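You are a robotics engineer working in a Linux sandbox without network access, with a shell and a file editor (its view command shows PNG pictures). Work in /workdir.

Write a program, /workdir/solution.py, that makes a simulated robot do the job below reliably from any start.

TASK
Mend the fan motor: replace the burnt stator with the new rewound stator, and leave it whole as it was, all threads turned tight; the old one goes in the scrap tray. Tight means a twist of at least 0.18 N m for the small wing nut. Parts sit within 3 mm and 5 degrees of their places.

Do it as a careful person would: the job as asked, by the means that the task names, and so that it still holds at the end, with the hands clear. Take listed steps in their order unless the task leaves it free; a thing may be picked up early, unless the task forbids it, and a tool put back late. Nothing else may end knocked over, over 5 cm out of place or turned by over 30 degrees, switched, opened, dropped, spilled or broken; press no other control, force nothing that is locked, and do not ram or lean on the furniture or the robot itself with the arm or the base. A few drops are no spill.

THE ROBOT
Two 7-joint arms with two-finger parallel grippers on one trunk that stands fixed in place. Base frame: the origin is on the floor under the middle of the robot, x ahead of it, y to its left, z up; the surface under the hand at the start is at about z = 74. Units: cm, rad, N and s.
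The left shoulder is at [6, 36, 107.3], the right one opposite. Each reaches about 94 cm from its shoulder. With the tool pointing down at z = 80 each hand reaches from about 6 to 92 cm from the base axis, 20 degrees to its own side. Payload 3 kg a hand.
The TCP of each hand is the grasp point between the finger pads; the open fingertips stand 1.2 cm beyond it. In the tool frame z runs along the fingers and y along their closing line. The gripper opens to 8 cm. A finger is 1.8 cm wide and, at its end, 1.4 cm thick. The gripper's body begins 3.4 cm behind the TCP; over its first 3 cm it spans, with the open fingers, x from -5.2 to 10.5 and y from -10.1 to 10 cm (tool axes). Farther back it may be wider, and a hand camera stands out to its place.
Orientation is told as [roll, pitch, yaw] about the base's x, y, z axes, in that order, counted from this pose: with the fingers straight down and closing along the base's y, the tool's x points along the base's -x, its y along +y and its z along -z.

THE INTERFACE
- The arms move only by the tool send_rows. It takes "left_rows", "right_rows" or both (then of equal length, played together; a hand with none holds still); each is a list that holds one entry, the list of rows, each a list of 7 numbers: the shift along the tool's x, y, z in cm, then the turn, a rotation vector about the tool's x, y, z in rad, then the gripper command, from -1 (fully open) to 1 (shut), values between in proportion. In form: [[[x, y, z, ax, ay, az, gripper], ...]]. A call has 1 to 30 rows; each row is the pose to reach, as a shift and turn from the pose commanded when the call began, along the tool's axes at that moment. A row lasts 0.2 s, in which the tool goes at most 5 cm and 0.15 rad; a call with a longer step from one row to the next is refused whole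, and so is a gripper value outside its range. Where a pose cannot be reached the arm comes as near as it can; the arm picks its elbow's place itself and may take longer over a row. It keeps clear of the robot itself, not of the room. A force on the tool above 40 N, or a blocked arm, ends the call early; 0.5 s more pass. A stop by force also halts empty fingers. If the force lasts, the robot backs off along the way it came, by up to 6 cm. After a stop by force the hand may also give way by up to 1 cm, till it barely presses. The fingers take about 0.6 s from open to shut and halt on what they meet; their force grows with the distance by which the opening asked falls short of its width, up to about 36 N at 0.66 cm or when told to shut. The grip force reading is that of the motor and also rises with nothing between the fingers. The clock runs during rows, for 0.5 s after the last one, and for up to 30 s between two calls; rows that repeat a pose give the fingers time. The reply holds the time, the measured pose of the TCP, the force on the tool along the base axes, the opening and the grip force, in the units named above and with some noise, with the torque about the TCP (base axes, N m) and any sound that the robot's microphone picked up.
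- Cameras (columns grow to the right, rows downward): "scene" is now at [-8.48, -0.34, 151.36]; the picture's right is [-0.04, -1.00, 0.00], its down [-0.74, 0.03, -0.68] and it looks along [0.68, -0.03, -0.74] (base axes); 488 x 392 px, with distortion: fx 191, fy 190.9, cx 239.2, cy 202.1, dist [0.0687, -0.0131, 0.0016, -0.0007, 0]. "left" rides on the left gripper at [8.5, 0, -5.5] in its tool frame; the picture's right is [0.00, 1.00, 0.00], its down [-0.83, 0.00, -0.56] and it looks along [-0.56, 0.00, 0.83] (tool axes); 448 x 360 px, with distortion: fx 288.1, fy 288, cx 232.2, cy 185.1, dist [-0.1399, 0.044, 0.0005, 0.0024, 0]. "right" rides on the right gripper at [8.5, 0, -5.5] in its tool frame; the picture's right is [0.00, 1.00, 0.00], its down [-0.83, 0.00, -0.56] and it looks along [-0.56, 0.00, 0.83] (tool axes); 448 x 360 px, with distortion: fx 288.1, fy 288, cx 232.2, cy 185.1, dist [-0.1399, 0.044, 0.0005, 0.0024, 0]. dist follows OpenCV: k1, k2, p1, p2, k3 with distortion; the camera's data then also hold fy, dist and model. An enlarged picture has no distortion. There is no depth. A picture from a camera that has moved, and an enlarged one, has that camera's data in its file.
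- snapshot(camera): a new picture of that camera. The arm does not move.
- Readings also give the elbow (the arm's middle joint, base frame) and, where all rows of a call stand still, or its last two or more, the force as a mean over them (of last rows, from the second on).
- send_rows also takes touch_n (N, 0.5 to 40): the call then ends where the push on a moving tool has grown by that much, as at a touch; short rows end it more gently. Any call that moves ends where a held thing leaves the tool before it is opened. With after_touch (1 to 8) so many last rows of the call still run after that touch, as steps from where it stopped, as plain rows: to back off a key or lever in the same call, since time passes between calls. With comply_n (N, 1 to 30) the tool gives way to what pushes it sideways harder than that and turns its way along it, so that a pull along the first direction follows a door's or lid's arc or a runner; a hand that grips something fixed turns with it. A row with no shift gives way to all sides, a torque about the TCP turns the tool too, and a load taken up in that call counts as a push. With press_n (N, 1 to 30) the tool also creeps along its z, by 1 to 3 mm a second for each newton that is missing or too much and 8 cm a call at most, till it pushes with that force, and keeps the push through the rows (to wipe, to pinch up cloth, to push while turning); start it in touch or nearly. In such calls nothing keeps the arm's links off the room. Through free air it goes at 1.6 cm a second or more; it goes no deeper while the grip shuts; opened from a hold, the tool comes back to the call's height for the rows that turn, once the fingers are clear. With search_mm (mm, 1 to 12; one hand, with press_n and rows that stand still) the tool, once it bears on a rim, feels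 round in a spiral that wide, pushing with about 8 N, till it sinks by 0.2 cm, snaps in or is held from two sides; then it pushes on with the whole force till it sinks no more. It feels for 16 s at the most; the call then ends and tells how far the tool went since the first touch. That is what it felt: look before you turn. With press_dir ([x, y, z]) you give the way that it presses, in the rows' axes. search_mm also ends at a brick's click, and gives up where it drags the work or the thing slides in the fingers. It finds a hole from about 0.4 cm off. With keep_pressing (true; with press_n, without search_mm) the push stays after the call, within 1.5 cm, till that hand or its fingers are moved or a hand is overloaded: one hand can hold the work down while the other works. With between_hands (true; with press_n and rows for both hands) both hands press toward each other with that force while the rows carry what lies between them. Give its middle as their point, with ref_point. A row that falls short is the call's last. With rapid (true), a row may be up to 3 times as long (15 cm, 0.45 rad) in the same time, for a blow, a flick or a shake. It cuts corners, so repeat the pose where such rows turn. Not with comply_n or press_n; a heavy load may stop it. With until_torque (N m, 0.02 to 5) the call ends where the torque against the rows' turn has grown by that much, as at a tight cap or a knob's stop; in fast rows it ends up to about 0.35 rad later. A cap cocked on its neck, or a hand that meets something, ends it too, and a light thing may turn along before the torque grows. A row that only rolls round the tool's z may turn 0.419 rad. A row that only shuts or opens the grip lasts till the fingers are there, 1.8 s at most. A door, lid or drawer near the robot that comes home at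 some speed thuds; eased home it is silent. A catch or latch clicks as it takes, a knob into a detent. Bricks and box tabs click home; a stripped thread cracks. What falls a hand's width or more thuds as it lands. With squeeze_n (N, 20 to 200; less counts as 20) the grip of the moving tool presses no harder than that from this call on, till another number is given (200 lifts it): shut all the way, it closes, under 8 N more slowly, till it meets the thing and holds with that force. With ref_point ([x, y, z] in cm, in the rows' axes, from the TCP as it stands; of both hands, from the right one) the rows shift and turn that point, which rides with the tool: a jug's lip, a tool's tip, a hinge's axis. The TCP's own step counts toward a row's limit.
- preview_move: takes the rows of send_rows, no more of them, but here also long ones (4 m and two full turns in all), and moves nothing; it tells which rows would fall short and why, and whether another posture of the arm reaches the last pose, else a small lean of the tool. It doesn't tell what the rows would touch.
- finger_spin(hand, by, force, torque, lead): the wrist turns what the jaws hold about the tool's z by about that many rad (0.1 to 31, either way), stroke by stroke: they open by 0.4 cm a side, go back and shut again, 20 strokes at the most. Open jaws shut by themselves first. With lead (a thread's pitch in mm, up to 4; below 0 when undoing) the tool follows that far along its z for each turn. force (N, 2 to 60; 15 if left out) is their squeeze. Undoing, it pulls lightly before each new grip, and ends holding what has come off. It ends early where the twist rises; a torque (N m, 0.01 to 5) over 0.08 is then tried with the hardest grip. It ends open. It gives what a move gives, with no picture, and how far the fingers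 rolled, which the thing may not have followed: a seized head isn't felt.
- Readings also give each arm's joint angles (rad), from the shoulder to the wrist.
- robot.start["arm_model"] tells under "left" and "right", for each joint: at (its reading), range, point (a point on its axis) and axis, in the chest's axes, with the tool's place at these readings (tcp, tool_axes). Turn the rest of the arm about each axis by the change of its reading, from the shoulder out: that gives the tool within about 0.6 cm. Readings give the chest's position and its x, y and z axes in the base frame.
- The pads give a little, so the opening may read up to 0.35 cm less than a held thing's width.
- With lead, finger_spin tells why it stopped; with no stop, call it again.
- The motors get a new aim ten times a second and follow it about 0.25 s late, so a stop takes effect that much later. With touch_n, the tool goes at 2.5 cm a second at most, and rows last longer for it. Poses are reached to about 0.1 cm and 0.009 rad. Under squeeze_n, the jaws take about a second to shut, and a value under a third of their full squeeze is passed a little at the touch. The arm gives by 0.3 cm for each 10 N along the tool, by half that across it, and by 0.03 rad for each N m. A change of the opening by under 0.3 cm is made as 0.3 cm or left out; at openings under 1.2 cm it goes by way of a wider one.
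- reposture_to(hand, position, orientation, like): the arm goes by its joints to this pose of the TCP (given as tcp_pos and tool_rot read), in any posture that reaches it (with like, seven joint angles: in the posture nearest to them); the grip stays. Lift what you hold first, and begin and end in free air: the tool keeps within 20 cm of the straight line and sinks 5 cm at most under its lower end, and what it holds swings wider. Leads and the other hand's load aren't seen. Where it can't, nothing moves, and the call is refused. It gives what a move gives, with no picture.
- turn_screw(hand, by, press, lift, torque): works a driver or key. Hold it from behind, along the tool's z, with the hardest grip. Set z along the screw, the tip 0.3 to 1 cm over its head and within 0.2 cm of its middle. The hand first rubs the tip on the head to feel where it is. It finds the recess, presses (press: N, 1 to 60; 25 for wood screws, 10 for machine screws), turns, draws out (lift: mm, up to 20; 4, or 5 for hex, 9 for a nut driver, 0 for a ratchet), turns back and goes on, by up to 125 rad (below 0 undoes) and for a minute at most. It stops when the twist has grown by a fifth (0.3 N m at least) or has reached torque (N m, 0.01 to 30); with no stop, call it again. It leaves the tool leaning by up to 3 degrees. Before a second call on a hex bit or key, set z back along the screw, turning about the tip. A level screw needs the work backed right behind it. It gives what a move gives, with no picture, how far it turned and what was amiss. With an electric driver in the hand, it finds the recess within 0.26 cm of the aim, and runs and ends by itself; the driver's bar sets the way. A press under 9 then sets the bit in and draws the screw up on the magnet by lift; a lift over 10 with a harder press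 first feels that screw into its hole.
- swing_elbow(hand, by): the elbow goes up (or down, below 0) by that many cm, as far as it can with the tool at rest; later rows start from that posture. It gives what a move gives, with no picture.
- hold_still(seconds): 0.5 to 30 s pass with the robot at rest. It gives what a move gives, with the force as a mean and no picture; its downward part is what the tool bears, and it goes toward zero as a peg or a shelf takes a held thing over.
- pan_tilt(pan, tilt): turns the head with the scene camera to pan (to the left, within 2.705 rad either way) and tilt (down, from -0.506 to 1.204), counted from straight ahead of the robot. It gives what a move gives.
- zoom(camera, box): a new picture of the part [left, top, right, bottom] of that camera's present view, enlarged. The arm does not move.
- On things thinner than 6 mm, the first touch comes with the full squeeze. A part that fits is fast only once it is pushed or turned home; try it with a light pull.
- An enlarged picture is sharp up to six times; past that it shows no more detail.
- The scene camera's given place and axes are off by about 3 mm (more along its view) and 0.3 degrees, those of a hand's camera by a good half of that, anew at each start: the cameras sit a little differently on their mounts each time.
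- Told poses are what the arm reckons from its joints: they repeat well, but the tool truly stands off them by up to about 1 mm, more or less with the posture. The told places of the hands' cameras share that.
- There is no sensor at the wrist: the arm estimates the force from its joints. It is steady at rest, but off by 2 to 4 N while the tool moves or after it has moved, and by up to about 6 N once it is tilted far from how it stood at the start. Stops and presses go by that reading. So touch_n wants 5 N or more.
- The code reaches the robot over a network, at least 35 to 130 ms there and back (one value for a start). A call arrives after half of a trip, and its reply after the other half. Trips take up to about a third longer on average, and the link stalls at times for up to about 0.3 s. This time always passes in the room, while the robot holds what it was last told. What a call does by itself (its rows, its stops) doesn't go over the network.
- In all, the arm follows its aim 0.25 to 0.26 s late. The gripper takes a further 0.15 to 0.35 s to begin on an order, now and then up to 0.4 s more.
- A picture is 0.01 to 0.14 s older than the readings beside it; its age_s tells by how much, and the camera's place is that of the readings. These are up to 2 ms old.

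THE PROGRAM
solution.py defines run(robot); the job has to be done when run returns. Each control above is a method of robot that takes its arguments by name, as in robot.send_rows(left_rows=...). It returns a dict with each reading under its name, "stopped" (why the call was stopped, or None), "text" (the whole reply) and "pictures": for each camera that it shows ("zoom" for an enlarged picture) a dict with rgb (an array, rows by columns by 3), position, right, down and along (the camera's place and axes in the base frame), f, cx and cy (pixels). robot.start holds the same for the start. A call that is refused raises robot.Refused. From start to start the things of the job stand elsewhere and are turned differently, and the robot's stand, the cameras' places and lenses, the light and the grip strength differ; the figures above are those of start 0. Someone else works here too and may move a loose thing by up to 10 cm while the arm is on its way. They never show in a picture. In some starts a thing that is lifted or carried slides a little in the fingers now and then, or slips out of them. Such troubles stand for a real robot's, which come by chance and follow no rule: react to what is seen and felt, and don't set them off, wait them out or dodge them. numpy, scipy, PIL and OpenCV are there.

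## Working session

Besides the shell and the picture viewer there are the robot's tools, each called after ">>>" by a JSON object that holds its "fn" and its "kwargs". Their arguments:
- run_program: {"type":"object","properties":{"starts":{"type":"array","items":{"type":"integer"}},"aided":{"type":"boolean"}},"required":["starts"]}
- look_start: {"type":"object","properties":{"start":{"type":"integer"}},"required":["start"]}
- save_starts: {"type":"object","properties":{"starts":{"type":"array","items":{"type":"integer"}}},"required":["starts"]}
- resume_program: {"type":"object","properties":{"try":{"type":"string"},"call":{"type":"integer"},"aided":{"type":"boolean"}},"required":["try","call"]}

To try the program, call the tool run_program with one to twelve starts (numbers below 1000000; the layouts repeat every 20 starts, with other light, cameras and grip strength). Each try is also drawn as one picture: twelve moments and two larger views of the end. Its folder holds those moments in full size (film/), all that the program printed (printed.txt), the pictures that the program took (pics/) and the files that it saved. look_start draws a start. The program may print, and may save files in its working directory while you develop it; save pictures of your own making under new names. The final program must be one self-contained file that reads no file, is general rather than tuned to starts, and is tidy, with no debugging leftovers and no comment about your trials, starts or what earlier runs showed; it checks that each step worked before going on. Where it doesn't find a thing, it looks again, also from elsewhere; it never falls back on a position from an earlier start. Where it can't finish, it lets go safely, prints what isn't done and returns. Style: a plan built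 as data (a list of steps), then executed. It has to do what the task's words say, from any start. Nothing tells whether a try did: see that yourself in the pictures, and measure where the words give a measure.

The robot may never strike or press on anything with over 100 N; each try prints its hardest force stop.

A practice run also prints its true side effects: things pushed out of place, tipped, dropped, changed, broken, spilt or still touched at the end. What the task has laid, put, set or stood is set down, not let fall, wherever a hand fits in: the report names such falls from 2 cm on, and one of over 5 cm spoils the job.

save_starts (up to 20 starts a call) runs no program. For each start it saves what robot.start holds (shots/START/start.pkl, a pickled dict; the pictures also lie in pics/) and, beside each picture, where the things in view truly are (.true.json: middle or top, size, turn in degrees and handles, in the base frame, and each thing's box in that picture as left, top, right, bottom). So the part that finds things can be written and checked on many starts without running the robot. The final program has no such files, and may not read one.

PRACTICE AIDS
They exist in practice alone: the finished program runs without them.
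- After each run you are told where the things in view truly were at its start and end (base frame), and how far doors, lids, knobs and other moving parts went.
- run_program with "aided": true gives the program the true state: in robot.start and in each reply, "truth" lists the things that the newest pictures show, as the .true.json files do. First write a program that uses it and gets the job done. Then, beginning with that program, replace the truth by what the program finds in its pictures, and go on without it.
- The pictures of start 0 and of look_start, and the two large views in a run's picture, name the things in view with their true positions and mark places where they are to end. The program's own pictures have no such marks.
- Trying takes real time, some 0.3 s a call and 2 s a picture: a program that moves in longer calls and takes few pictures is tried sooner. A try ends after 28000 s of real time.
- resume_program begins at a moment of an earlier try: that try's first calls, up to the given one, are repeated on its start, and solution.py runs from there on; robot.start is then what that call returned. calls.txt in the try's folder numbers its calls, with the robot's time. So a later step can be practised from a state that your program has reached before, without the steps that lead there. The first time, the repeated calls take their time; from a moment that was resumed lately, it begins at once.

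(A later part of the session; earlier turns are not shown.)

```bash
        view, odd = self.oddities(camera, [other for other in others if other.kind in OUTLINES])
        points = sorted(blobs(odd, 0.45 * extent, reach), key=lambda point: norm(point - level(thing.pose.p)))
        for point in points[:8]:
            point = view.ground(view.project(point + up(self.table)), self.table + support)
            yield camera.spot(thing.kind, point, reach, thing.shape.rests, others)
        if thing.name in self.places:
            way = (thing.shape.entry - thing.shape.seat) / 2
            yield camera.measure(thing.kind, self.place_of(thing).moved(up(way)), Spread(0.8, way + 0.5, 12, 180), others)
            terrain = self.terrain(0, [thing], 0)
            for holder in (self.housing, self.things['tray']):
                for point in (holder.pose.p + 5.3 * toward(turn * DEG) for turn in range(30, 360, 60)):
                    if norm(level(point - thing.pose.p)) < 20:
                        yield camera.spot(thing.kind, point + up(terrain.overlap(point[None])), 4, thing.shape.rests, others)

    def search(self, camera, thing, support=0.0):
        """Looks for the thing with that camera. Tells whether it is found."""
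        twins = [other for other in self.others(thing) if other.kind == thing.kind]
        for pose in self.sightings(camera, thing, support):
            if pose and all(norm(level(pose.p - twin.pose.p)) > 1.5 for twin in twins):
                if pose.tilt < 30 * DEG and OUTLINES[thing.kind].period:
                    pose = pose @ upright(up(0), wrap(pose.yaw, thing.pose.yaw, OUTLINES[thing.kind].period) - pose.yaw)
                thing.pose, thing.spread = pose, ROUGH
                if thing.name in self.places:
                    thing.mounted = norm(level(pose.p - self.place_of(thing).p)) < 0.6 and pose.tilt < 20 * DEG
                return True
        return False

    def find(self, thing, support=0.0):
        """Looks for a thing from over its last place, then from the head and from other places."""
        for station in STATIONS:
            if station is None:
                self.clear_hands()
            camera = self.eyes[self.look_over(thing.pose.p + (*station, 0), 30)] if station else self.head
            if self.search(camera, thing, support):
                return
        raise Trouble(f'the {thing.name} is not to be seen')

    # ---- moving about

    def other(self, arm):
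        return self.arms[arm is self.arms[0]]

    def travel(self, arm, goal, opening=None):
        """Goes to the goal, no higher over the things than it has to."""
        if goal is not arm.home:
            self.rest(self.other(arm))
        points = hand_points(max(arm.width, opening or 0))
        if arm.load:
            points = np.vstack([points, arm.hold.inv() @ arm.load.underside()])
        terrain = self.terrain(1.2)
        route = arm.route(arm.pose, goal)
        need = np.array([pose.p[2] + terrain.overlap(pose @ points) + 1.2 for pose in route])
        apart = abs(np.arange(len(route))[:, None] - np.arange(len(route)))
        heights = (need - 0.8 * np.maximum(apart - 4, 0)).max(1)
        route = [pose.moved(up(max(height - pose.p[2], 0))) for pose, height in zip(route, heights)]
        if route[0].p[2] > arm.pose.p[2] + 0.3:
            arm.go(route[0], 2.5)
        if opening is not None:
            arm.opening = opening
        arm.follow(route[2:-1:2] + route[-1:], 3.5)
        if route[-1].p[2] > goal.p[2] + 0.1 and goal is not arm.home:
            arm.go(goal, 1.5)

    def rest(self, arm):
        if norm(level(arm.pose.p - arm.home.p)) > 3 or arm.pose.p[2] < arm.home.p[2] - 3 or arm.pose.gap(arm.home)[1] > 0.2:
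            self.travel(arm, arm.home)

    def clear_hands(self):
        for arm in self.arms:
            self.rest(arm)

    def reaches(self, arm, poses):
        self.rest(self.other(arm))
        return arm.reaches(poses)

    def effort(self, arm, pose):
        """How awkward the pose is for the arm."""
        leaning = pose.R[2, 2] > -0.87 and pose.R[2, 0] > 0
        yaw = arm.yaw_of(pose) * arm.sign / DEG
        awkward = abs(yaw - 90) / 45 if leaning else abs(yaw + 30) / 135
        stretch = norm(level(pose.p - arm.shoulder))
        if awkward > 1.01 or stretch > 80 or pose.p[1] * arm.sign < -28:
            return np.inf
        return awkward ** 2 + stretch / 30

    def grips(self, thing, arms):
        """Ways to hold the thing: arms, with tool poses in the thing's own frame."""
        shape = thing.shape
        yaws = shape.grip_yaws or np.arange(0, 360, 10) * DEG - thing.pose.yaw
        return [(arm, hand_pose(shape.grip, yaw, shape.lean)) for arm in arms for yaw in yaws]

    def choose(self, thing, targets, ways):
        """An arm, a hold and one of the targets, with room for the hand at both ends."""
        hand, body = hand_points(thing.shape.opening), thing.underside() + up(0.6)
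        terrains = [self.terrain(margin, [thing]) for margin in MARGINS]

        def crowding(points):
            return next((0.3 * k * k for k, terrain in enumerate(terrains) if terrain.overlap(points) < -0.2), np.inf)

        options, best = [], []
        targets = [(cost + (crowding(target @ body) if target.p[2] < self.table + 0.2 else 0), target) for cost, target in targets]
        for arm, hold in ways:
            start = 0 if arm.load else self.effort(arm, thing.pose @ hold) + crowding(thing.pose @ hold @ hand)
            if start < np.inf:
                options += [(start + cost + self.effort(arm, target @ hold), arm, hold, target) for cost, target in targets]
        for cost, arm, hold, target in sorted(options, key=first):
            if cost >= (best[-1][0] if len(best) == 40 else np.inf):
                break
            best = sorted(best + [(cost + crowding(target @ hold @ hand), arm, hold, target)], key=first)[:40]
        for cost, arm, hold, target in best[:3] + best[3::4]:
            source, goal = thing.pose @ hold, target @ hold
            if cost < np.inf and self.reaches(arm, [source.moved(up(8)), source, source.moved(up(8)), goal.moved(up(8)), goal]):
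                return arm, hold, target
        raise Trouble(f'no hand has room to move the {thing.name}')

    def spots(self, thing):
        """Places on the mat before the motor, with their costs."""
        radius = max(np.hypot(x, y) + r for x, y, r, _ in thing.shape.columns)
        spots = []
        for x in np.arange(-21, -12.5, 2):
            for y in np.arange(-40, 41, 2.5):
                point = self.housing.pose.p + (x, y, 0)
                cell = np.clip(np.round((point - AREA[0, 0])[:2] / GRID).astype(int), 0, np.array(self.room.shape) - 1)
                if self.room[tuple(cell)] > radius + (0 if radius > 6 else 5):
                    cost = norm(level(point - thing.pose.p)) / 15
                    spots += [(cost + abs(turn) / 3, upright(point, thing.pose.yaw + turn)) for turn in np.arange(-90, 91, 30) * DEG]
        return spots

    # ---- taking and setting down

    def hover(self, thing):
        """How far over its hold a thing is looked at."""
        if thing.mounted and thing.shape.lean:
            return self.table + 18.5 - thing.pose.p[2] - thing.shape.grip[2]
        return {'nut': 4.5, 'cover': 9.0}.get(thing.kind, 6.5)

    def look_down_on(self, arm, thing, hold):
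        """Hovers over the hold and measures the thing from there. Tells whether it lies as was thought."""
        before = thing.pose
        self.travel(arm, (thing.pose @ hold).moved(up(self.hover(thing))), thing.shape.opening)
        if not self.measure(arm, thing):
            self.find(thing)
            return False
        far, bent = before.gap(thing.pose)
        return far < 1.2 and bent < 10 * DEG

    def approach(self, thing, targets, arms=None):
        """Brings a hand over the thing, ready to take it to one of the targets."""
        for _ in range(6):
            if thing.pose.tilt > 40 * DEG:
                self.set_upright(thing)
                continue
            arm, hold, target = self.choose(thing, targets(thing), self.grips(thing, arms or self.arms))
            if self.look_down_on(arm, thing, hold):
                return arm, hold, target
        raise Trouble(f'the {thing.name} does not lie ready to be taken')

    def grasp(self, arm, thing, hold):
        def pose():
            held = thing.pose @ hold
            return hand_pose(held.p, held.yaw, thing.shape.lean) if thing.pose.tilt < 6 * DEG else held

        touched = arm.go(pose().moved(up(2.2)), 0.5, touch_n=12)
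        if not (touched or thing.mounted or self.measure(arm, thing)):
            raise Trouble(f'the {thing.name} is no longer under the hand')
        if touched or arm.follow([pose().moved(up(2.2)), pose().moved(up(0.25))], 0.5, touch_n=12):
            raise Trouble(f'the fingers met something at the {thing.name}')
        self.shut_on(arm, thing, pose())

    def shut_on(self, arm, thing, pose):
        arm.settle(pose, 0.07)
        arm.set_fingers(0)
        if not self.grips_now(arm, thing):
            raise Trouble(f'the fingers missed the {thing.name}')
        arm.take(thing)

    def grips_now(self, arm, thing):
        return abs(arm.width - thing.shape.grip_width) < 0.3

    def lift(self, arm):
        """Draws the load straight up, off whatever it sits on."""
        thing, start = arm.load, arm.pose
        clear = self.table + thing.shape.entry + 0.8 - (start @ arm.hold.inv()).p[2] if thing.mounted else 3.0
        arm.go(start.moved(up(0.8)), 0.3)
        arm.go(start.moved(up(max(clear, 1.5))), 1.2)
        thing.mounted = False

    def pick_up(self, arm, thing, hold):
        self.grasp(arm, thing, hold)
        self.lift(arm)
        self.check_load(arm)

    def release(self, arm):
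        """Lets the load go and rises. Tells whether it is seen where it was left."""
        thing = arm.load
        thing.pose, arm.load = arm.pose @ arm.hold.inv(), None
        arm.set_fingers(thing.shape.opening)
        arm.shift(up(self.hover(thing)))
        return self.measure(arm, thing)

    def touch_down(self, arm, goal):
        """Lowers the hand to the goal, or till it is sure to bear on something."""
        for newtons in (6, 9, 12):
            arm.go(goal.moved(up(-0.6)), 0.2, touch_n=newtons)
            if arm.pose.p[2] < goal.p[2] + 0.35:
                return

    def set_down(self, arm, target):
        thing = arm.load
        self.travel(arm, (target @ arm.hold).moved(up(1.5)))
        self.see_load(arm)
        goal = target @ arm.hold
        goal = goal.moved(up(max(self.table + tip_depth(goal) - goal.p[2], 0)))
        arm.go(goal.moved(up(0.8)), 0.7)
        self.touch_down(arm, goal)
        if not self.release(arm):
            self.find(thing)

    def lay_aside(self, arm):
        _, _, target = self.choose(arm.load, self.spots(arm.load), [(arm, arm.hold)])
        self.set_down(arm, target)

    # ---- a thing that has fallen over

    def first_with_room(self, thing, options):
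        """Of options (cost, arm, tool pose), the best for which the hand has room and reach."""
        hand, terrain = hand_points(thing.shape.opening), self.terrain(0.5, [thing], 0.15)
        free = (option for option in sorted(options, key=first) if terrain.overlap(option[2] @ hand) < 0)
        for _, (_, arm, pose) in zip(range(25), free):
            if self.reaches(arm, [pose.moved(up(8)), pose]):
                return arm, pose
        raise Trouble(f'no hand has room to turn the {thing.name} upright')

    def fallen_grips(self, thing):
        """Holds that lean toward the thing's top end, with the fingertips just over what it lies on."""
        x, y, axis = thing.pose.R.T
        across = x if thing.kind == 'nut' else y if axis[2] < -0.9 else np.cross(up(1), axis)
        waist, floor = thing.pose @ vec(*thing.shape.waist), (thing.pose @ OUTLINES[thing.kind].points)[:, 2].min()
        for yaw in np.arctan2(across[1], across[0]) + vec(-90, 90) * DEG:
            way = np.sign(axis @ toward(yaw))
            for lean in range(0, 55, 5):
                pose = hand_pose(waist, yaw, way * lean * DEG)
                corner = pose.R @ vec(-way * 0.9, 0, 1.2) if lean else up(-1.2)
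                pose = pose.moved(corner * min((waist[2] - floor + corner[2] - 0.05) / -corner[2], 0))
                for arm in self.arms:
                    yield norm(level(waist - arm.shoulder)) / 8 + 30 * way * toward(yaw)[0] * lean / 90 - lean - 12 * (way < 0), arm, pose

    def set_upright(self, thing):
        """Takes a fallen thing from its top end, and sets it down as nearly upright as the hand can lean back."""
        arm, pose = self.first_with_room(thing, self.fallen_grips(thing))
        hold = thing.pose.inv() @ pose
        if not self.look_down_on(arm, thing, hold):
            return
        _, _, pose = min(self.fallen_grips(thing), key=lambda option: option[2].gap(thing.pose @ hold)[1])
        arm.go(pose.moved(up(1.5)), 0.5, touch_n=12)
        arm.settle(pose.moved(up(1.0)), 0.07)
        if pose.p[2] - tip_depth(pose) < self.table + 0.3:
            self.touch_down(arm, pose)
            arm.ease()
        else:
            arm.go(pose, 0.3, touch_n=8)
        self.shut_on(arm, thing, arm.pose)
        self.lift(arm)
        self.see_load(arm)
        options, clear = [], self.terrain(2.5)
        for point in {tuple(spot.p) for _, spot in self.spots(thing) if clear.overlap(upright(spot.p) @ thing.underside()) < 0}:
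            for lean in range(-40, 66, 5):
                pose = hand_pose(point, np.copysign(90 * DEG, lean) * arm.sign, lean * DEG)
                turned = pose @ arm.hold.inv()
                depth = max(pose.p[2] - (turned @ OUTLINES[thing.kind].points)[:, 2].min(), tip_depth(pose))
                options.append((max(turned.tilt / DEG, 8) + norm(level(point - thing.pose.p)) / 4, arm, pose.moved(up(depth))))
        _, goal = self.first_with_room(thing, options)
        self.travel(arm, goal.moved(up(1.2)))
        self.touch_down(arm, goal)
        arm.load = None
        arm.set_fingers(thing.shape.opening)
        thing.pose = arm.pose @ arm.hold.inv()
        arm.shift(up(5))
        self.find(thing)

    # ---- after a mishap

    def let_go(self, arm):
        """Opens the fingers a little and draws the hand up."""
        if arm.load:
            arm.load.pose, arm.load = arm.pose @ arm.hold.inv(), None
        arm.ease()
        arm.set_fingers(min(arm.width + 1.5, 8))
        arm.shift(up(3), slack=4)

    def free_hands(self):
        """Sets down what is held, and tells what was lost."""
        lost = []
        for arm in self.arms:
            thing = arm.load
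            if thing and arm.width < 0.12:
                lost.append(thing)
            elif thing and not (thing.kind == 'bearing' and thing.mounted and thing.pose.p[2] < self.table + thing.shape.entry - 0.3):
                self.lift(arm)
                self.lay_aside(arm)
            if arm.pose.gap(arm.home)[0] > 3:
                self.let_go(arm)
        return lost

    def recover(self):
        for thing in self.free_hands():
            self.find(thing)


# ---------------------------------------------------------------- the job

NUTS = ('first nut', 'second nut', 'third nut')
SWING = 95 * DEG


class Job(Bench):
    def __init__(self, robot):
        super().__init__(robot)
        self.turns = dict.fromkeys(NUTS, 0.0)    # how far each nut is off its seat

    # ---- looking round

    def prepare(self):
        for arm in self.arms:
            self.eyes[arm].calibrate()
            arm.shift(up(max(arm.home.p[2] - arm.pose.p[2], 0)))
        self.clear_hands()

    def discover(self, name, kind, support):
        """Finds a thing that has not been seen yet, resting that high over the bench."""
        thing = Thing(name, kind, upright((55, 0, self.table)))
        self.things.pop(name, None)
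        self.clear_hands()
        if not self.search(self.head, thing, support):
            self.find(thing, support)
        return self.add(name, kind, upright(level(thing.pose.p) + up(self.table + support), thing.pose.yaw))

    def survey_motor(self):
        self.things, self.places = {'leaflet': self.things['leaflet']}, {}
        cover = self.discover('cover', 'cover', SHAPES['cover'].seat)
        self.add('burnt stator', 'stator', cover.pose)
        arm = self.look_over(cover.pose.p, 23)
        del self.things['burnt stator']
        if not self.measure(arm, cover, Spread(2.5, 2.0, 1, 60)):
            raise Trouble('the cover is not seen from above')
        self.table = cover.pose.p[2] - cover.shape.seat
        motor = upright(level(cover.pose.p) + up(self.table), wrap(cover.pose.yaw, 0, 120 * DEG))
        parts = {'housing': 'housing', 'burnt stator': 'stator', 'bearing': 'bearing', 'thrust ring': 'ring', 'cover': 'cover',
                 'capacitor': 'capacitor', **dict.fromkeys(NUTS, 'nut')}
        for name, kind in parts.items():
            aside = STUD_RADIUS * toward(STUD_ANGLES[NUTS.index(name)]) if kind == 'nut' else 0
            self.places[name] = upright(aside + up(SHAPES[kind].seat))
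            self.add(name, kind, motor @ self.places[name], True).spread = RESTING
        capacitor = self.things['capacitor']
        if not self.measure(arm, capacitor, Spread(3.5, 0.3, 3, 180)):
            raise Trouble('the capacitor is not seen')
        self.places['capacitor'] = self.places['capacitor'].turned(capacitor.pose.yaw - motor.yaw)

    def survey_bench(self):
        self.places.pop('rewound stator', None)
        stator = self.discover('rewound stator', 'stator', 1.0)
        self.add('block', 'block', upright(level(stator.pose.p) + up(self.table)))
        self.discover('tray', 'tray', 0.0)
        self.places['rewound stator'] = self.places['burnt stator']
        for number, point in enumerate(blobs(self.oddities(self.head, self.others(None))[1], 4, 2)):
            self.add(f'lump {number}', 'lump', upright(point + up(self.table)))

    # ---- the wing nuts

    def nut_hand(self, nut):
        """An arm, and the yaw at which its fingers close along the rim of the cover at that stud."""
        place = self.place_of(nut)
        outward = np.arctan2(*(place.p - self.housing.pose.p)[1::-1])
        options = []
        for arm in self.arms:
            for middle in (outward, outward + np.pi):
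                poses = [self.wrench_pose(place, middle + turn) for turn in (0, -SWING, SWING)]
                efforts = [self.effort(arm, pose) for pose in poses]
                if max(efforts) < np.inf:
                    options.append((efforts[0] / 4 + norm(level(place.p - arm.shoulder)) / 10, arm, middle, poses))
        for _, arm, middle, poses in sorted(options, key=first):
            if self.reaches(arm, poses):
                return arm, middle
        raise Trouble(f'no hand can work the {nut.name}')

    def see_nut(self, arm, nut, yaw):
        """Measures a nut on its stud, and tells how high it sits."""
        self.travel(arm, hand_pose(self.place_of(nut).p + up(6.2), yaw), nut.shape.opening)
        self.see_motor(arm)
        heading = nut.pose.yaw
        nut.pose = upright(self.place_of(nut).p + up(PITCH * THREAD / 2), heading)
        if not self.measure(arm, nut, SPUN):
            self.find(nut)
            raise Trouble(f'the {nut.name} is not seen on its stud')
        if self.turns[nut.name]:
            self.turns[nut.name] = min(self.turns[nut.name] + wrap(nut.pose.yaw - heading, 0, np.pi) / (2 * np.pi), THREAD)
        return nut.pose.p[2] - self.table

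    def crank(self, arm, nut, yaw, angle):
        """Runs the nut along its thread, with the shut fingers circling the stud behind a wing."""
        way, stud = np.sign(angle), nut.pose.p
        wing = wrap(nut.pose.yaw, 0, np.pi)
        start, end = wing - way * 90 * DEG, wing + angle - way * 60 * DEG
        circle = []
        for phase in np.linspace(start, end, int(abs(end - start) / (30 * DEG)) + 2):
            radii = np.linspace(1, 3.2, 111)
            beyond = np.maximum(radii[:, None] * abs(toward(phase - yaw))[:2] - (0.9, 1.4), 0)
            radius = radii[np.argmax(norm(beyond) >= 1.0)]
            rise = NUT_SEAT + PITCH * np.clip(self.turns[nut.name] + (phase - start) / (2 * np.pi), 0, THREAD)
            circle.append(hand_pose(level(stud) + radius * toward(phase) + up(self.table + rise + 2.05), yaw))
        arm.opening = 0
        arm.go(circle[0].moved(up(4.5)))
        arm.go(circle[0], 1.2)
        self.turns[nut.name] = min(self.turns[nut.name] + angle / (2 * np.pi), THREAD)
        nut.pose = upright(level(stud) + up(circle[-1].p[2] - 2.05), wing + angle)
        arm.follow(circle[1:] + [circle[-1], circle[-1].moved(up(2))])

    def wrench_pose(self, nut_pose, yaw):
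        """The fingers flat on the wings, with the hand leaning outward so that it swings over the shaft."""
        outward = level(nut_pose.p - self.housing.pose.p)
        lean = spin(8 * DEG * np.cross(up(1), outward / norm(outward)))
        return Pose(nut_pose.p + up(1.3), lean) @ hand_pose(up(0.85), yaw)

    def wrench(self, name, angle, step, limit=np.inf):
        """Turns the nut in steps, by that angle or till the twist reaches the limit. Tells whether it did reach it."""
        nut, way = self.things[name], np.sign(angle)
        arm, middle = self.nut_hand(nut)
        self.see_nut(arm, nut, middle - way * 55 * DEG)
        idle, twists, rest = [], [], abs(angle)
        while rest > 0:
            yaw = wrap(nut.pose.yaw, middle - way * (SWING - 90 * DEG), np.pi)
            grip = self.wrench_pose(nut.pose, yaw)
            if not idle:
                for turn in (24, 16, 8, 0):
                    arm.follow(arm.route(arm.pose, self.wrench_pose(nut.pose, yaw + way * turn * DEG).moved(up(2 + turn / 16)), 4, 8 * DEG)[1:])
                    idle.append(arm.twist)
            arm.follow(arm.route(arm.pose, grip, 0.8, 8 * DEG)[1:])
            arm.settle(grip, 0.07)
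            arm.set_fingers(0)
            if not 0.15 < arm.width < 1.0:
                raise Trouble(f'the fingers do not lie flat on the {name}')
            stroke = min(rest, SWING - way * (yaw - middle))
            for turn in np.linspace(0, stroke, max(int(np.ceil(stroke / step - 0.01)), 1) + 1)[1:]:
                pose = self.wrench_pose(nut.pose, yaw + way * turn)
                arm.follow(arm.route(arm.pose, pose, 1, 8 * DEG)[1:] + [pose])
                twists.append(-way * (arm.twist - np.mean(idle)))
                tight = twists[-1] > limit + 0.25 or sum(twists[-3:]) > 3 * limit
                if tight:
                    break
            nut.pose = upright(nut.pose.p, yaw + way * turn)
            self.turns[name] += way * turn / (2 * np.pi)
            arm.set_fingers(nut.shape.opening)
            rest = 0 if tight else rest - stroke
        arm.shift(up(2.5))
        return tight

    def slacken(self, name):
        self.wrench(name, 120 * DEG, 60 * DEG)

    def unscrew(self, name):
        nut = self.things[name]
        if not nut.mounted:
            return self.take_off(name)
        arm, middle = self.nut_hand(nut)
        self.see_nut(arm, nut, middle)
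        for _ in range(3):
            turns = max(np.ceil(THREAD - self.turns[name]), 1)
            self.crank(arm, nut, middle, 2 * np.pi * turns + (middle + 70 * DEG - nut.pose.yaw) % np.pi)
            height = self.see_nut(arm, nut, middle)
            yaw = wrap(nut.pose.yaw + 90 * DEG, middle, np.pi)
            if height > NUT_FREE - 0.2 and abs(yaw - middle) < 60 * DEG:
                self.pick_up(arm, nut, nut.pose.inv() @ hand_pose(nut.pose @ vec(*nut.shape.grip), yaw))
                return self.lay_aside(arm)
        raise Trouble(f'the {name} does not come up its stud')

    def start_nut(self, arm, nut, middle):
        """Sets the nut on the end of its stud."""
        def on_stud(_):
            return [(0.0, upright(self.place_of(nut).p + up(NUT_FREE - NUT_SEAT), middle + turn * DEG)) for turn in (-145, 35)]

        _, hold, target = self.approach(nut, on_stud, [arm])
        self.pick_up(arm, nut, hold)
        height = self.table + STUD_TOP + 0.5
        self.travel(arm, upright(level(target.p) + up(height + 2), target.yaw) @ arm.hold)
        self.see_motor(arm)
        arm.go(upright(level(self.place_of(nut).p) + up(height + 0.7), target.yaw) @ arm.hold, 1.0)
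        stud = self.eyes[arm].measure('stud', self.place_of(nut), Spread(0.5, 0.15, 0.5, 0), [nut])
        if not stud:
            raise Trouble(f'the stud for the {nut.name} is not seen')
        seat = upright(level(stud.p) + up(target.p[2]), target.yaw)
        self.line_up(arm, seat, height)
        nut.mounted, self.turns[nut.name] = True, THREAD
        self.lower_onto(arm, seat, 0.1)
        self.release(arm)

    def screw_on(self, name):
        """Puts the nut on and runs it down onto the cover."""
        nut = self.things[name]
        arm, middle = self.nut_hand(nut)
        if not nut.mounted:
            self.start_nut(arm, nut, middle)
        if self.turns[name] > 1:
            if self.see_nut(arm, nut, middle) > NUT_FREE + 0.25:
                nut.mounted = False
                raise Trouble(f'the {name} does not sit on its stud')
            self.crank(arm, nut, middle, -2 * np.pi * (self.turns[name] - 0.5))
        self.wrench(name, -2 * np.pi * max(self.turns[name] - 0.03, 0.02), 25 * DEG, 0.2)

    def tighten(self, name):
        if not self.wrench(name, -6 * np.pi, 6 * DEG, 0.3):
            raise Trouble(f'the {name} does not come tight')
        if self.things[name].pose.p[2] > self.table + NUT_SEAT + 0.35:
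            raise Trouble(f'the {name} is tight above its seat')

    # ---- the bearing

    def pulling_hands(self, bearing):
        """The arm and the pose that pull the bearing, and the pose in which the other arm holds the stator down."""
        stator = self.things['burnt stator']
        terrain = self.terrain(0.6, [bearing, stator, self.housing])
        for arm in self.arms:
            yaw = self.housing.pose.yaw + arm.sign * 90 * DEG
            pull = hand_pose(bearing.pose.p + up(1.05), yaw, LEAN)
            push = hand_pose(stator.pose.p + up(CORE_TOP + 1.5) - 4.25 * toward(yaw), yaw, -40 * DEG)
            room = terrain.overlap(np.vstack([pull @ hand_points(bearing.shape.opening), push @ hand_points(0)])) < 0
            if room and self.reaches(arm, [pull.moved(up(8)), pull]) and self.reaches(self.other(arm), [push.moved(up(8)), push]):
                return arm, pull, push
        raise Trouble('there is no room for both hands at the bearing')

    def pull_off(self, name):
        """Draws the bearing up the shaft while the other hand holds the stator down."""
        bearing = self.things[name]
        if not bearing.mounted:
            return self.take_off(name)
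        self.see_motor(self.look_over(bearing.pose.p, 21))
        arm, pull, push = self.pulling_hands(bearing)
        helper, away, hold = self.other(arm), up(0.8) - toward(pull.yaw), bearing.pose.inv() @ pull
        if not self.look_down_on(arm, bearing, hold):
            raise Trouble('the bearing is not where it was')
        self.travel(helper, push.moved(12 * away + up(4)), 0)
        helper.home, home = helper.pose, helper.home
        try:
            self.travel(arm, (bearing.pose @ hold).moved(up(self.hover(bearing))))
            arm.go((bearing.pose @ hold).moved(up(2.5)), 1.5)
            helper.follow([push.moved(4 * away + up(0.8)), push.moved(up(0.8))], 1.5)
            helper.go(push.moved(up(-0.8)), 0.3, touch_n=6)
            self.grasp(arm, bearing, hold)
            self.draw_up(arm, bearing)
        finally:
            helper.home = home
            helper.follow([helper.pose.moved(up(0.8)), helper.pose.moved(12 * away + up(1.5))], 2.0)
        self.lay_aside(arm)

    def slide(self, arm, bearing, poses, **options):
        """Moves the bearing along the shaft, and sees how far it has followed the fingers."""
        arm.load = None
        try:
            stopped = arm.follow(poses, 0.4, 0.145, 3.0, **options)
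        except Trouble:
            stopped = True
        if self.grips_now(arm, bearing):
            bearing.pose = upright((arm.pose @ arm.hold.inv()).p, bearing.pose.yaw)
        if not self.measure(arm, bearing, SLIDING):
            raise Trouble('the bearing is not seen on the shaft')
        arm.hold = bearing.pose.inv() @ arm.pose
        return stopped

    def regrip(self, arm, bearing, height):
        arm.ease()
        arm.set_fingers(bearing.shape.opening)
        self.shut_on(arm, bearing, hand_pose(bearing.pose.p + up(height), arm.pose.yaw, LEAN))

    def draw_up(self, arm, bearing):
        """Pulls in short strokes, twisting to and fro, and takes a new hold where the fingers slip."""
        top, axis, yaw = self.table + bearing.shape.entry, level(arm.pose.p), arm.pose.yaw
        for _ in range(30):
            start = hand_pose(axis + up(arm.pose.p[2]), yaw, LEAN)
            self.slide(arm, bearing, [start.moved(up(0.05 * k)).turned(8 * DEG * np.sin(k * np.pi / 2)) for k in range(1, 25)])
            if self.grips_now(arm, bearing) and bearing.pose.p[2] > top + 0.2:
                bearing.mounted = False
                return arm.take(bearing)
            if not self.grips_now(arm, bearing) or arm.hold.p[2] > 1.55:
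                self.regrip(arm, bearing, 1.05)
        raise Trouble('the bearing does not come off')

    def start_bearing(self, bearing):
        """Gets the bearing onto the end of the shaft, or a new hold on it where it is on already."""
        if bearing.mounted:
            arm, hold, _ = self.approach(bearing, self.seats)
            self.grasp(arm, bearing, hold)
            return arm
        arm, _ = self.bring_over_seat(bearing)
        top = self.table + bearing.shape.entry
        arm.shift(up(-1.3), 0.25, touch_n=7)
        if (arm.pose @ arm.hold.inv()).p[2] > top - 0.25:
            arm.press(12, 3, search_mm=3)
        self.check_load(arm)
        if bearing.pose.p[2] > top - 0.25:
            raise Trouble('the bearing does not start on the shaft')
        return arm

    def push_on(self, name):
        """Fits the bearing, which drags on the shaft all the way down."""
        bearing = self.things[name]
        arm = self.start_bearing(bearing)
        seat, axis = self.place_of(bearing).p[2], level(arm.pose.p)
        for _ in range(16):
            before = bearing.pose.p[2]
            goal = Pose(axis + up(arm.pose.p[2] - min(before - seat + 0.7, 1.4)), arm.pose.R)
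            stopped = self.slide(arm, bearing, [goal], touch_n=float(np.clip(28 - arm.force[2], 8, 28)))
            if bearing.pose.p[2] < seat + 0.25 and (stopped or bearing.pose.p[2] > before - 0.1):
                break
            if not self.grips_now(arm, bearing) or arm.hold.p[2] < 1.2:
                self.regrip(arm, bearing, bearing.shape.grip[2])
        arm.ease()
        arm.take(bearing)
        self.leave_seated(arm)

    # ---- the other parts

    def take_off(self, name):
        thing = self.things[name]
        arm, hold, _ = self.approach(thing, self.spots)
        self.pick_up(arm, thing, hold)
        self.lay_aside(arm)

    def scrap(self, name):
        stator, tray = self.things[name], self.things['tray']

        def in_tray(_):
            return [(0.0, upright(tray.pose.p + up(0.4), turn * DEG)) for turn in range(0, 360, 15)]

        if not self.measure(self.look_over(tray.pose.p, 21), tray):
            self.find(tray)
        arm, hold, target = self.approach(stator, in_tray)
        self.pick_up(arm, stator, hold)
        for _ in range(3):
            self.travel(arm, (target @ arm.hold).moved(up(4.5)))
            if not self.measure(arm, tray):
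                self.find(tray)
            if norm(level(tray.pose.p - target.p)) < 0.8:
                break
            _, _, target = self.choose(stator, in_tray(stator), [(arm, arm.hold)])
        self.set_down(arm, target)
        if norm(level(stator.pose.p - tray.pose.p)) > 3.5 or stator.pose.p[2] > self.table + 1.5:
            raise Trouble('the burnt stator is not in the tray')

    def seats(self, thing):
        """The thing's place in the motor, in each of the turns that it may have there."""
        place = self.place_of(thing)
        turns = [0.0] if thing.kind in ('cover', 'capacitor') else np.arange(-180, 180, 15) * DEG
        return [(0.0, place.turned(turn)) for turn in turns]

    def see_seat(self, arm, thing, pose):
        """Measures the motor and the shaft with the hand turned as it will be for fitting the thing."""
        self.travel(arm, Pose(level(pose.p) + up(self.table + 21), pose.R))
        self.see_motor(arm)
        if thing.kind != 'stator' and not self.measure(arm, self.things['rewound stator']):
            raise Trouble('the shaft is not seen')

    def seat_of(self, thing, yaw):
        """The thing's place as the shaft stands now."""
        place = self.place_of(thing)
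        axis = place.p if thing.kind == 'stator' else self.things['rewound stator'].pose @ up(SHAFT_TOP)
        return upright(level(axis) + up(place.p[2]), place.yaw if thing.kind in ('cover', 'capacitor') else yaw)

    def line_up(self, arm, seat, height):
        """Holds the load upright and right over its seat."""
        for _ in range(3):
            goal = Pose(level(seat.p) + up(height), seat.R) @ arm.hold
            arm.go(goal, 1.0)
            arm.settle(goal)
            self.check_load(arm)
            if norm(level(arm.load.pose.p - seat.p)) < 0.06 and arm.load.pose.gap(seat)[1] < 0.7 * DEG:
                return

    def lower_onto(self, arm, seat, depth):
        """Lowers the load to that height over its seat, feeling for the way in where it meets a rim."""
        for newtons in (10, 12, 16, None):
            short = (arm.pose @ arm.hold.inv()).p[2] - seat.p[2] - depth
            arm.shift(up(-short - 0.25), 0.35, touch_n=7)
            if (arm.pose @ arm.hold.inv()).p[2] < seat.p[2] + depth + 0.2:
                return
            if newtons:
                arm.press(newtons, 3, search_mm=3)
                self.check_load(arm)
        raise Trouble(f'the {arm.load.name} does not go home')

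    def bring_over_seat(self, thing):
        if thing.pose.tilt > 40 * DEG:
            self.approach(thing, self.seats)
        arm, hold, target = self.choose(thing, self.seats(thing), self.grips(thing, self.arms))
        self.see_seat(arm, thing, target @ hold)
        arm, hold, target = self.approach(thing, self.seats)
        self.pick_up(arm, thing, hold)
        seat = self.seat_of(thing, target.yaw)
        height = self.table + thing.shape.entry + 0.5
        self.travel(arm, Pose(level(seat.p) + up(height + 0.7), seat.R) @ arm.hold)
        self.line_up(arm, seat, height)
        thing.mounted = True
        return arm, seat

    def leave_seated(self, arm):
        """Lets the load go, and checks that it sits in its place."""
        thing = arm.load
        if not self.release(arm):
            raise Trouble(f'the {thing.name} is not seen in the motor')
        off = thing.pose.p - self.place_of(thing).p
        if abs(off[2]) > 0.3 or norm(level(off)) > 0.5 or thing.pose.tilt > 3 * DEG:
            raise Trouble(f'the {thing.name} does not sit in its place')

    def fit(self, name):
        thing = self.things[name]
        if thing.mounted:
            self.take_off(name)
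        arm, seat = self.bring_over_seat(thing)
        self.lower_onto(arm, seat, 0)
        self.leave_seated(arm)

    def stand_down(self):
        self.free_hands()
        self.clear_hands()


# ---------------------------------------------------------------- the plan

PLAN = [
    (Job.prepare,),
    (Job.discover, 'leaflet', 'leaflet', 0.0),
    (Job.survey_motor,),
    (Job.survey_bench,),
    (Job.take_off, 'capacitor'),
    *[(Job.slacken, NUTS[k]) for k in (1, 0, 2)],
    *[(Job.unscrew, NUTS[k]) for k in (2, 0, 1)],
    (Job.take_off, 'cover'),
    (Job.take_off, 'thrust ring'),
    (Job.pull_off, 'bearing'),
    (Job.scrap, 'burnt stator'),
    (Job.fit, 'rewound stator'),
    (Job.push_on, 'bearing'),
    (Job.fit, 'thrust ring'),
    (Job.fit, 'cover'),
    *[(Job.screw_on, NUTS[k]) for k in (1, 0, 2)],
    *[(Job.tighten, NUTS[k]) for k in (2, 0, 1, 1, 0, 2)],
    (Job.fit, 'capacitor'),
    (Job.clear_hands,),
]


def title(step):
    return ' '.join([step[0].__name__.replace('_', ' '), *step[1:2]])


def attempt(job, step, tries=7):
    for number in range(tries):
        try:
            if number:
                job.recover()
            step[0](job, *step[1:])
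            return True
        except Trouble as trouble:
            print(f'{title(step)}: {trouble}')
    return False


def run(robot):
    job = Job(robot)
    for number, step in enumerate(PLAN):
        if not attempt(job, step):
            attempt(job, (Job.stand_down,), 2)
            print('Not done: ' + '; '.join(title(step) for step in PLAN[number:]))
            return
        print(f'done: {title(step)}')
E
python3 - <<'E'
s=open('/workdir/src/a_core.py').read()
s=s.replace('''class Link:''','''def tip_depth(pose):
    """How far the lowest corner of a fingertip lies under the TCP."""
    return 0.9 * abs(pose.R[2, 0]) + 1.2 * abs(pose.R[2, 2])


class Link:''')
open('/workdir/src/a_core.py','w').write(s)
E
```

```text
(no output)
```

```bash
cd /workdir && wc -l src/*.py && cat dev/build.sh && cat src/a_core.py
```

```text
  266 src/a_core.py
   88 src/b_shapes.py
  362 src/c_vision.py
  872 src/d_job.py
  151 src/x_truth.py
 1739 total
#!/bin/sh
cd /workdir
case "$1" in
 truth) cat src/a_core.py src/b_shapes.py src/d_job.py src/x_truth.py > solution.py;;
 check) cat src/a_core.py src/b_shapes.py src/c_vision.py src/d_job.py src/x_check.py > solution.py;;
 final) cat src/a_core.py src/b_shapes.py src/c_vision.py src/d_job.py > solution.py;;
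esac
"""Mend the fan motor: strip it, swap the burnt stator for the rewound one, and build it up again.

Lengths are in cm and angles in rad. Poses are in the robot's base frame unless said otherwise.
"""
from dataclasses import dataclass

import cv2
import numpy as np
from scipy.spatial.transform import Rotation

DEG = np.pi / 180
FINGERS_DOWN = np.diag([-1.0, 1.0, -1.0])


class Trouble(Exception):
    """A step did not work out and may be tried again."""


# ---------------------------------------------------------------- geometry

def vec(*values):
    return np.array(values, float)


def up(height):
    return vec(0, 0, height)


def level(point):
    return point * vec(1, 1, 0)


def toward(angle):
    return vec(np.cos(angle), np.sin(angle), 0)


def wrap(angle, middle=0.0, period=2 * np.pi):
    """The angle, shifted by whole periods to lie nearest to middle."""
    return (angle - middle + period / 2) % period + middle - period / 2


def spin(rotvec):
    return Rotation.from_rotvec(rotvec).as_matrix()


def rotvec(matrix):
    return Rotation.from_matrix(matrix).as_rotvec()


def norm(vector):
    return np.linalg.norm(vector, axis=-1)


def first(option):
    return option[0]


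class Pose:
    def __init__(self, p=(0, 0, 0), R=np.eye(3)):
        self.p, self.R = vec(*p), R

    def __matmul__(self, other):
        if isinstance(other, Pose):
            return Pose(self @ other.p, self.R @ other.R)
        return other @ self.R.T + self.p

    def inv(self):
        return Pose(-self.R.T @ self.p, self.R.T)

    def moved(self, shift):
        return Pose(self.p + shift, self.R)

    def turned(self, angle, pivot=None):
        """Turned about the vertical through the pivot."""
        pivot = self.p if pivot is None else pivot
        return Pose(pivot + spin(up(angle)) @ (self.p - pivot), spin(up(angle)) @ self.R)

    def blend(self, other, share):
        return Pose(self.p + share * (other.p - self.p), spin(share * rotvec(other.R @ self.R.T)) @ self.R)

    def gap(self, other):
        return norm(other.p - self.p), norm(rotvec(other.R @ self.R.T))

    @property
    def yaw(self):
        return np.arctan2(-self.R[0, 1], self.R[1, 1])

    @property
    def tilt(self):
        return np.arccos(np.clip(self.R[2, 2], -1, 1))


def upright(p, yaw=0.0):
    return Pose(p, spin(up(yaw)))


def hand_pose(p, yaw=0.0, lean=0.0):
    """A tool pose with a level closing line. A lean above 0 brings the camera over the fingertips."""
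    return Pose(p, spin(up(yaw)) @ FINGERS_DOWN @ spin((0, lean, 0)))


def box_points(low, high, spacing=0.5):
    """Points on the faces of a box."""
    axes = [np.linspace(a, b, int(abs(b - a) / spacing) + 2) for a, b in zip(low, high)]
    points = np.stack(np.meshgrid(*axes), -1).reshape(-1, 3)
    return points[(np.isclose(points, low) | np.isclose(points, high)).any(1)]


# ---------------------------------------------------------------- the arms

HAND_BODY = np.vstack([
    box_points((-1.9, -10.1, -5.0), (1.9, 10.1, -3.4)),
    box_points((-2.4, -10.3, -7.5), (2.4, 10.3, -5.0)),
    box_points((-3.2, -10.4, -12.0), (3.2, 10.4, -7.5), 1.0),
    box_points((-5.2, -1.8, -8.2), (-2.0, 1.8, -4.5)),
    box_points((7.2, -1.8, -8.2), (10.5, 1.8, -4.8)),
    box_points((2.0, -1.0, -9.5), (7.2, 1.0, -6.5)),
    box_points((-4.4, -4.4, -24.0), (4.4, 4.4, -10.7), 1.0)])
GIVE = 0.045
FINGER = np.vstack([box_points((-0.9, 0, -0.6), (0.9, 1.4, 0.3)), box_points((-1.0, 0.3, -3.4), (1.0, 2.4, -1.2))])


def hand_points(opening):
    """The hand's surface in the tool frame, without the very tips, which are meant to come close."""
    finger = FINGER + (0, opening / 2, 0)
    return np.vstack([HAND_BODY, finger, finger * (1, -1, 1)])


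def tip_depth(pose):
    """How far the lowest corner of a fingertip lies under the TCP."""
    return 0.9 * abs(pose.R[2, 0]) + 1.2 * abs(pose.R[2, 2])


class Link:
    """The robot, with its newest readings."""

    def __init__(self, robot):
        self.robot, self.readings = robot, robot.start

    def call(self, name, **arguments):
        try:
            reply = getattr(self.robot, name)(**arguments)
        except self.robot.Refused as refusal:
            raise Trouble(f'{name} was refused: {refusal}')
        if 'left_tcp_pos' in reply:
            self.readings = reply
        return reply


class Arm:
    def __init__(self, link, side):
        self.link, self.side = link, side
        self.sign = 1 if side == 'left' else -1
        self.shoulder = vec(6, 36 * self.sign, 107.3)
        self.home = hand_pose((40, 40 * self.sign, 104))
        self.opening = 8.0
        self.load, self.hold, self.load_width = None, None, 0.0

    def read(self, name):
        return self.link.readings[f'{self.side}_{name}']

    @property
    def pose(self):
        return Pose(self.read('tcp_pos'), Rotation.from_euler('xyz', self.read('tool_rot')).as_matrix() @ FINGERS_DOWN)

    @property
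    def width(self):
        return self.read('grip_width')

    @property
    def force(self):
        return vec(*self.read('wrist_force'))

    @property
    def twist(self):
        return self.read('ft_torque')[2]

    def yaw_of(self, pose):
        """The pose's yaw, counted the way round that the wrist can go."""
        return wrap(pose.yaw, -50 * DEG * self.sign)

    def route(self, start, goal, spacing=1.0, turn=5 * DEG):
        """Poses on the straight line from start to goal that keep the wrist within its range."""
        yaws = self.yaw_of(start), self.yaw_of(goal)
        start, goal = start.turned(-yaws[0]), goal.turned(-yaws[1])
        far, bent = start.gap(goal)
        count = int(max(far / spacing, (bent + abs(yaws[1] - yaws[0])) / turn)) + 1
        return [start.blend(goal, s).turned(yaws[0] + s * (yaws[1] - yaws[0])) for s in np.linspace(0, 1, count + 1)]

    def rows(self, poses):
        here, rows, turn = self.pose.inv(), [], np.zeros(3)
        for step in (here @ pose for pose in poses):
            short = rotvec(step.R)
            long = short * (1 - 2 * np.pi / max(norm(short), 1e-9))
            turn = short if norm(short - turn) <= norm(long - turn) else long
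            rows.append([float(x) for x in (*step.p, *turn, 1 - self.opening / 4)])
        return {f'{self.side}_rows': [rows]}

    def reaches(self, goals):
        """Whether the arm can go through these poses, one after the other."""
        poses = [self.pose]
        for goal in goals:
            poses += self.route(poses[-1], goal, 40, 70 * DEG)[1:]
        return 'every row is in reach' in self.link.call('preview_move', **self.rows(poses[1:31]))['text']

    def send(self, poses, **options):
        """One call of send_rows. Tells whether it ended at the touch or twist that was asked for."""
        stop = self.link.call('send_rows', **self.rows(poses), **options)['stopped']
        if self.load and abs(self.width - self.load_width) > 0.45:
            self.load_width = self.width
            raise Trouble(f'the {self.load.name} slipped in the fingers')
        if stop and not ('as was asked' in stop or 'search_mm' in options):
            raise Trouble(f'the {self.side} arm stopped: {stop[:100]}')
        return bool(stop)

    def follow(self, poses, step=4.0, turn=0.13, slack=1.2, **options):
        """Goes through the poses, in rows no longer than step. Tells whether a touch ended it."""
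        rows, last = [], self.pose
        for pose in poses:
            far, bent = last.gap(pose)
            count = int(max(far / step, bent / turn)) + 1
            rows += [last.blend(pose, (k + 1) / count) for k in range(count)]
            last = pose
        while rows:
            count = next((k for k, row in enumerate(rows) if k == 30 or self.pose.gap(row)[1] > 2.5), len(rows))
            batch, rows = rows[:count], rows[count:]
            if self.send(batch, **options):
                return True
            far, bent = self.pose.gap(batch[-1])
            if far > slack or bent > slack * 3.5 * DEG:
                raise Trouble(f'the {self.side} arm fell short by {far:.1f} cm and {bent / DEG:.0f} degrees')
        return False

    def go(self, pose, step=4.0, **options):
        return self.follow([pose], step, **options)

    def shift(self, by, step=2.0, **options):
        return self.go(self.pose.moved(by), step, **options)

    def settle(self, pose, within=0.04):
        """Works off what friction in the joints has left of a move."""
        for _ in range(4):
            far, bent = self.pose.gap(pose)
            if far < within and bent < 0.3 * DEG:
                return
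            if self.go(pose, 1.0, touch_n=10):
                raise Trouble(f'the {self.side} hand met something')

    def ease(self):
        """Gives way till the hand no longer pushes or pulls."""
        if abs(self.force[2]) > 5:
            self.shift(up(self.force[2] * GIVE), 0.4, slack=2.5)

    def take(self, thing):
        self.load, self.hold, self.load_width = thing, thing.pose.inv() @ self.pose, self.width

    def set_fingers(self, opening):
        self.opening = opening
        self.send([self.pose])

    def press(self, newtons, rows=6, **options):
        """Pushes straight down with that force."""
        down = [float(x) for x in self.pose.R.T @ up(-1)]
        self.send([self.pose] * rows, press_n=newtons, press_dir=down, **options)
```

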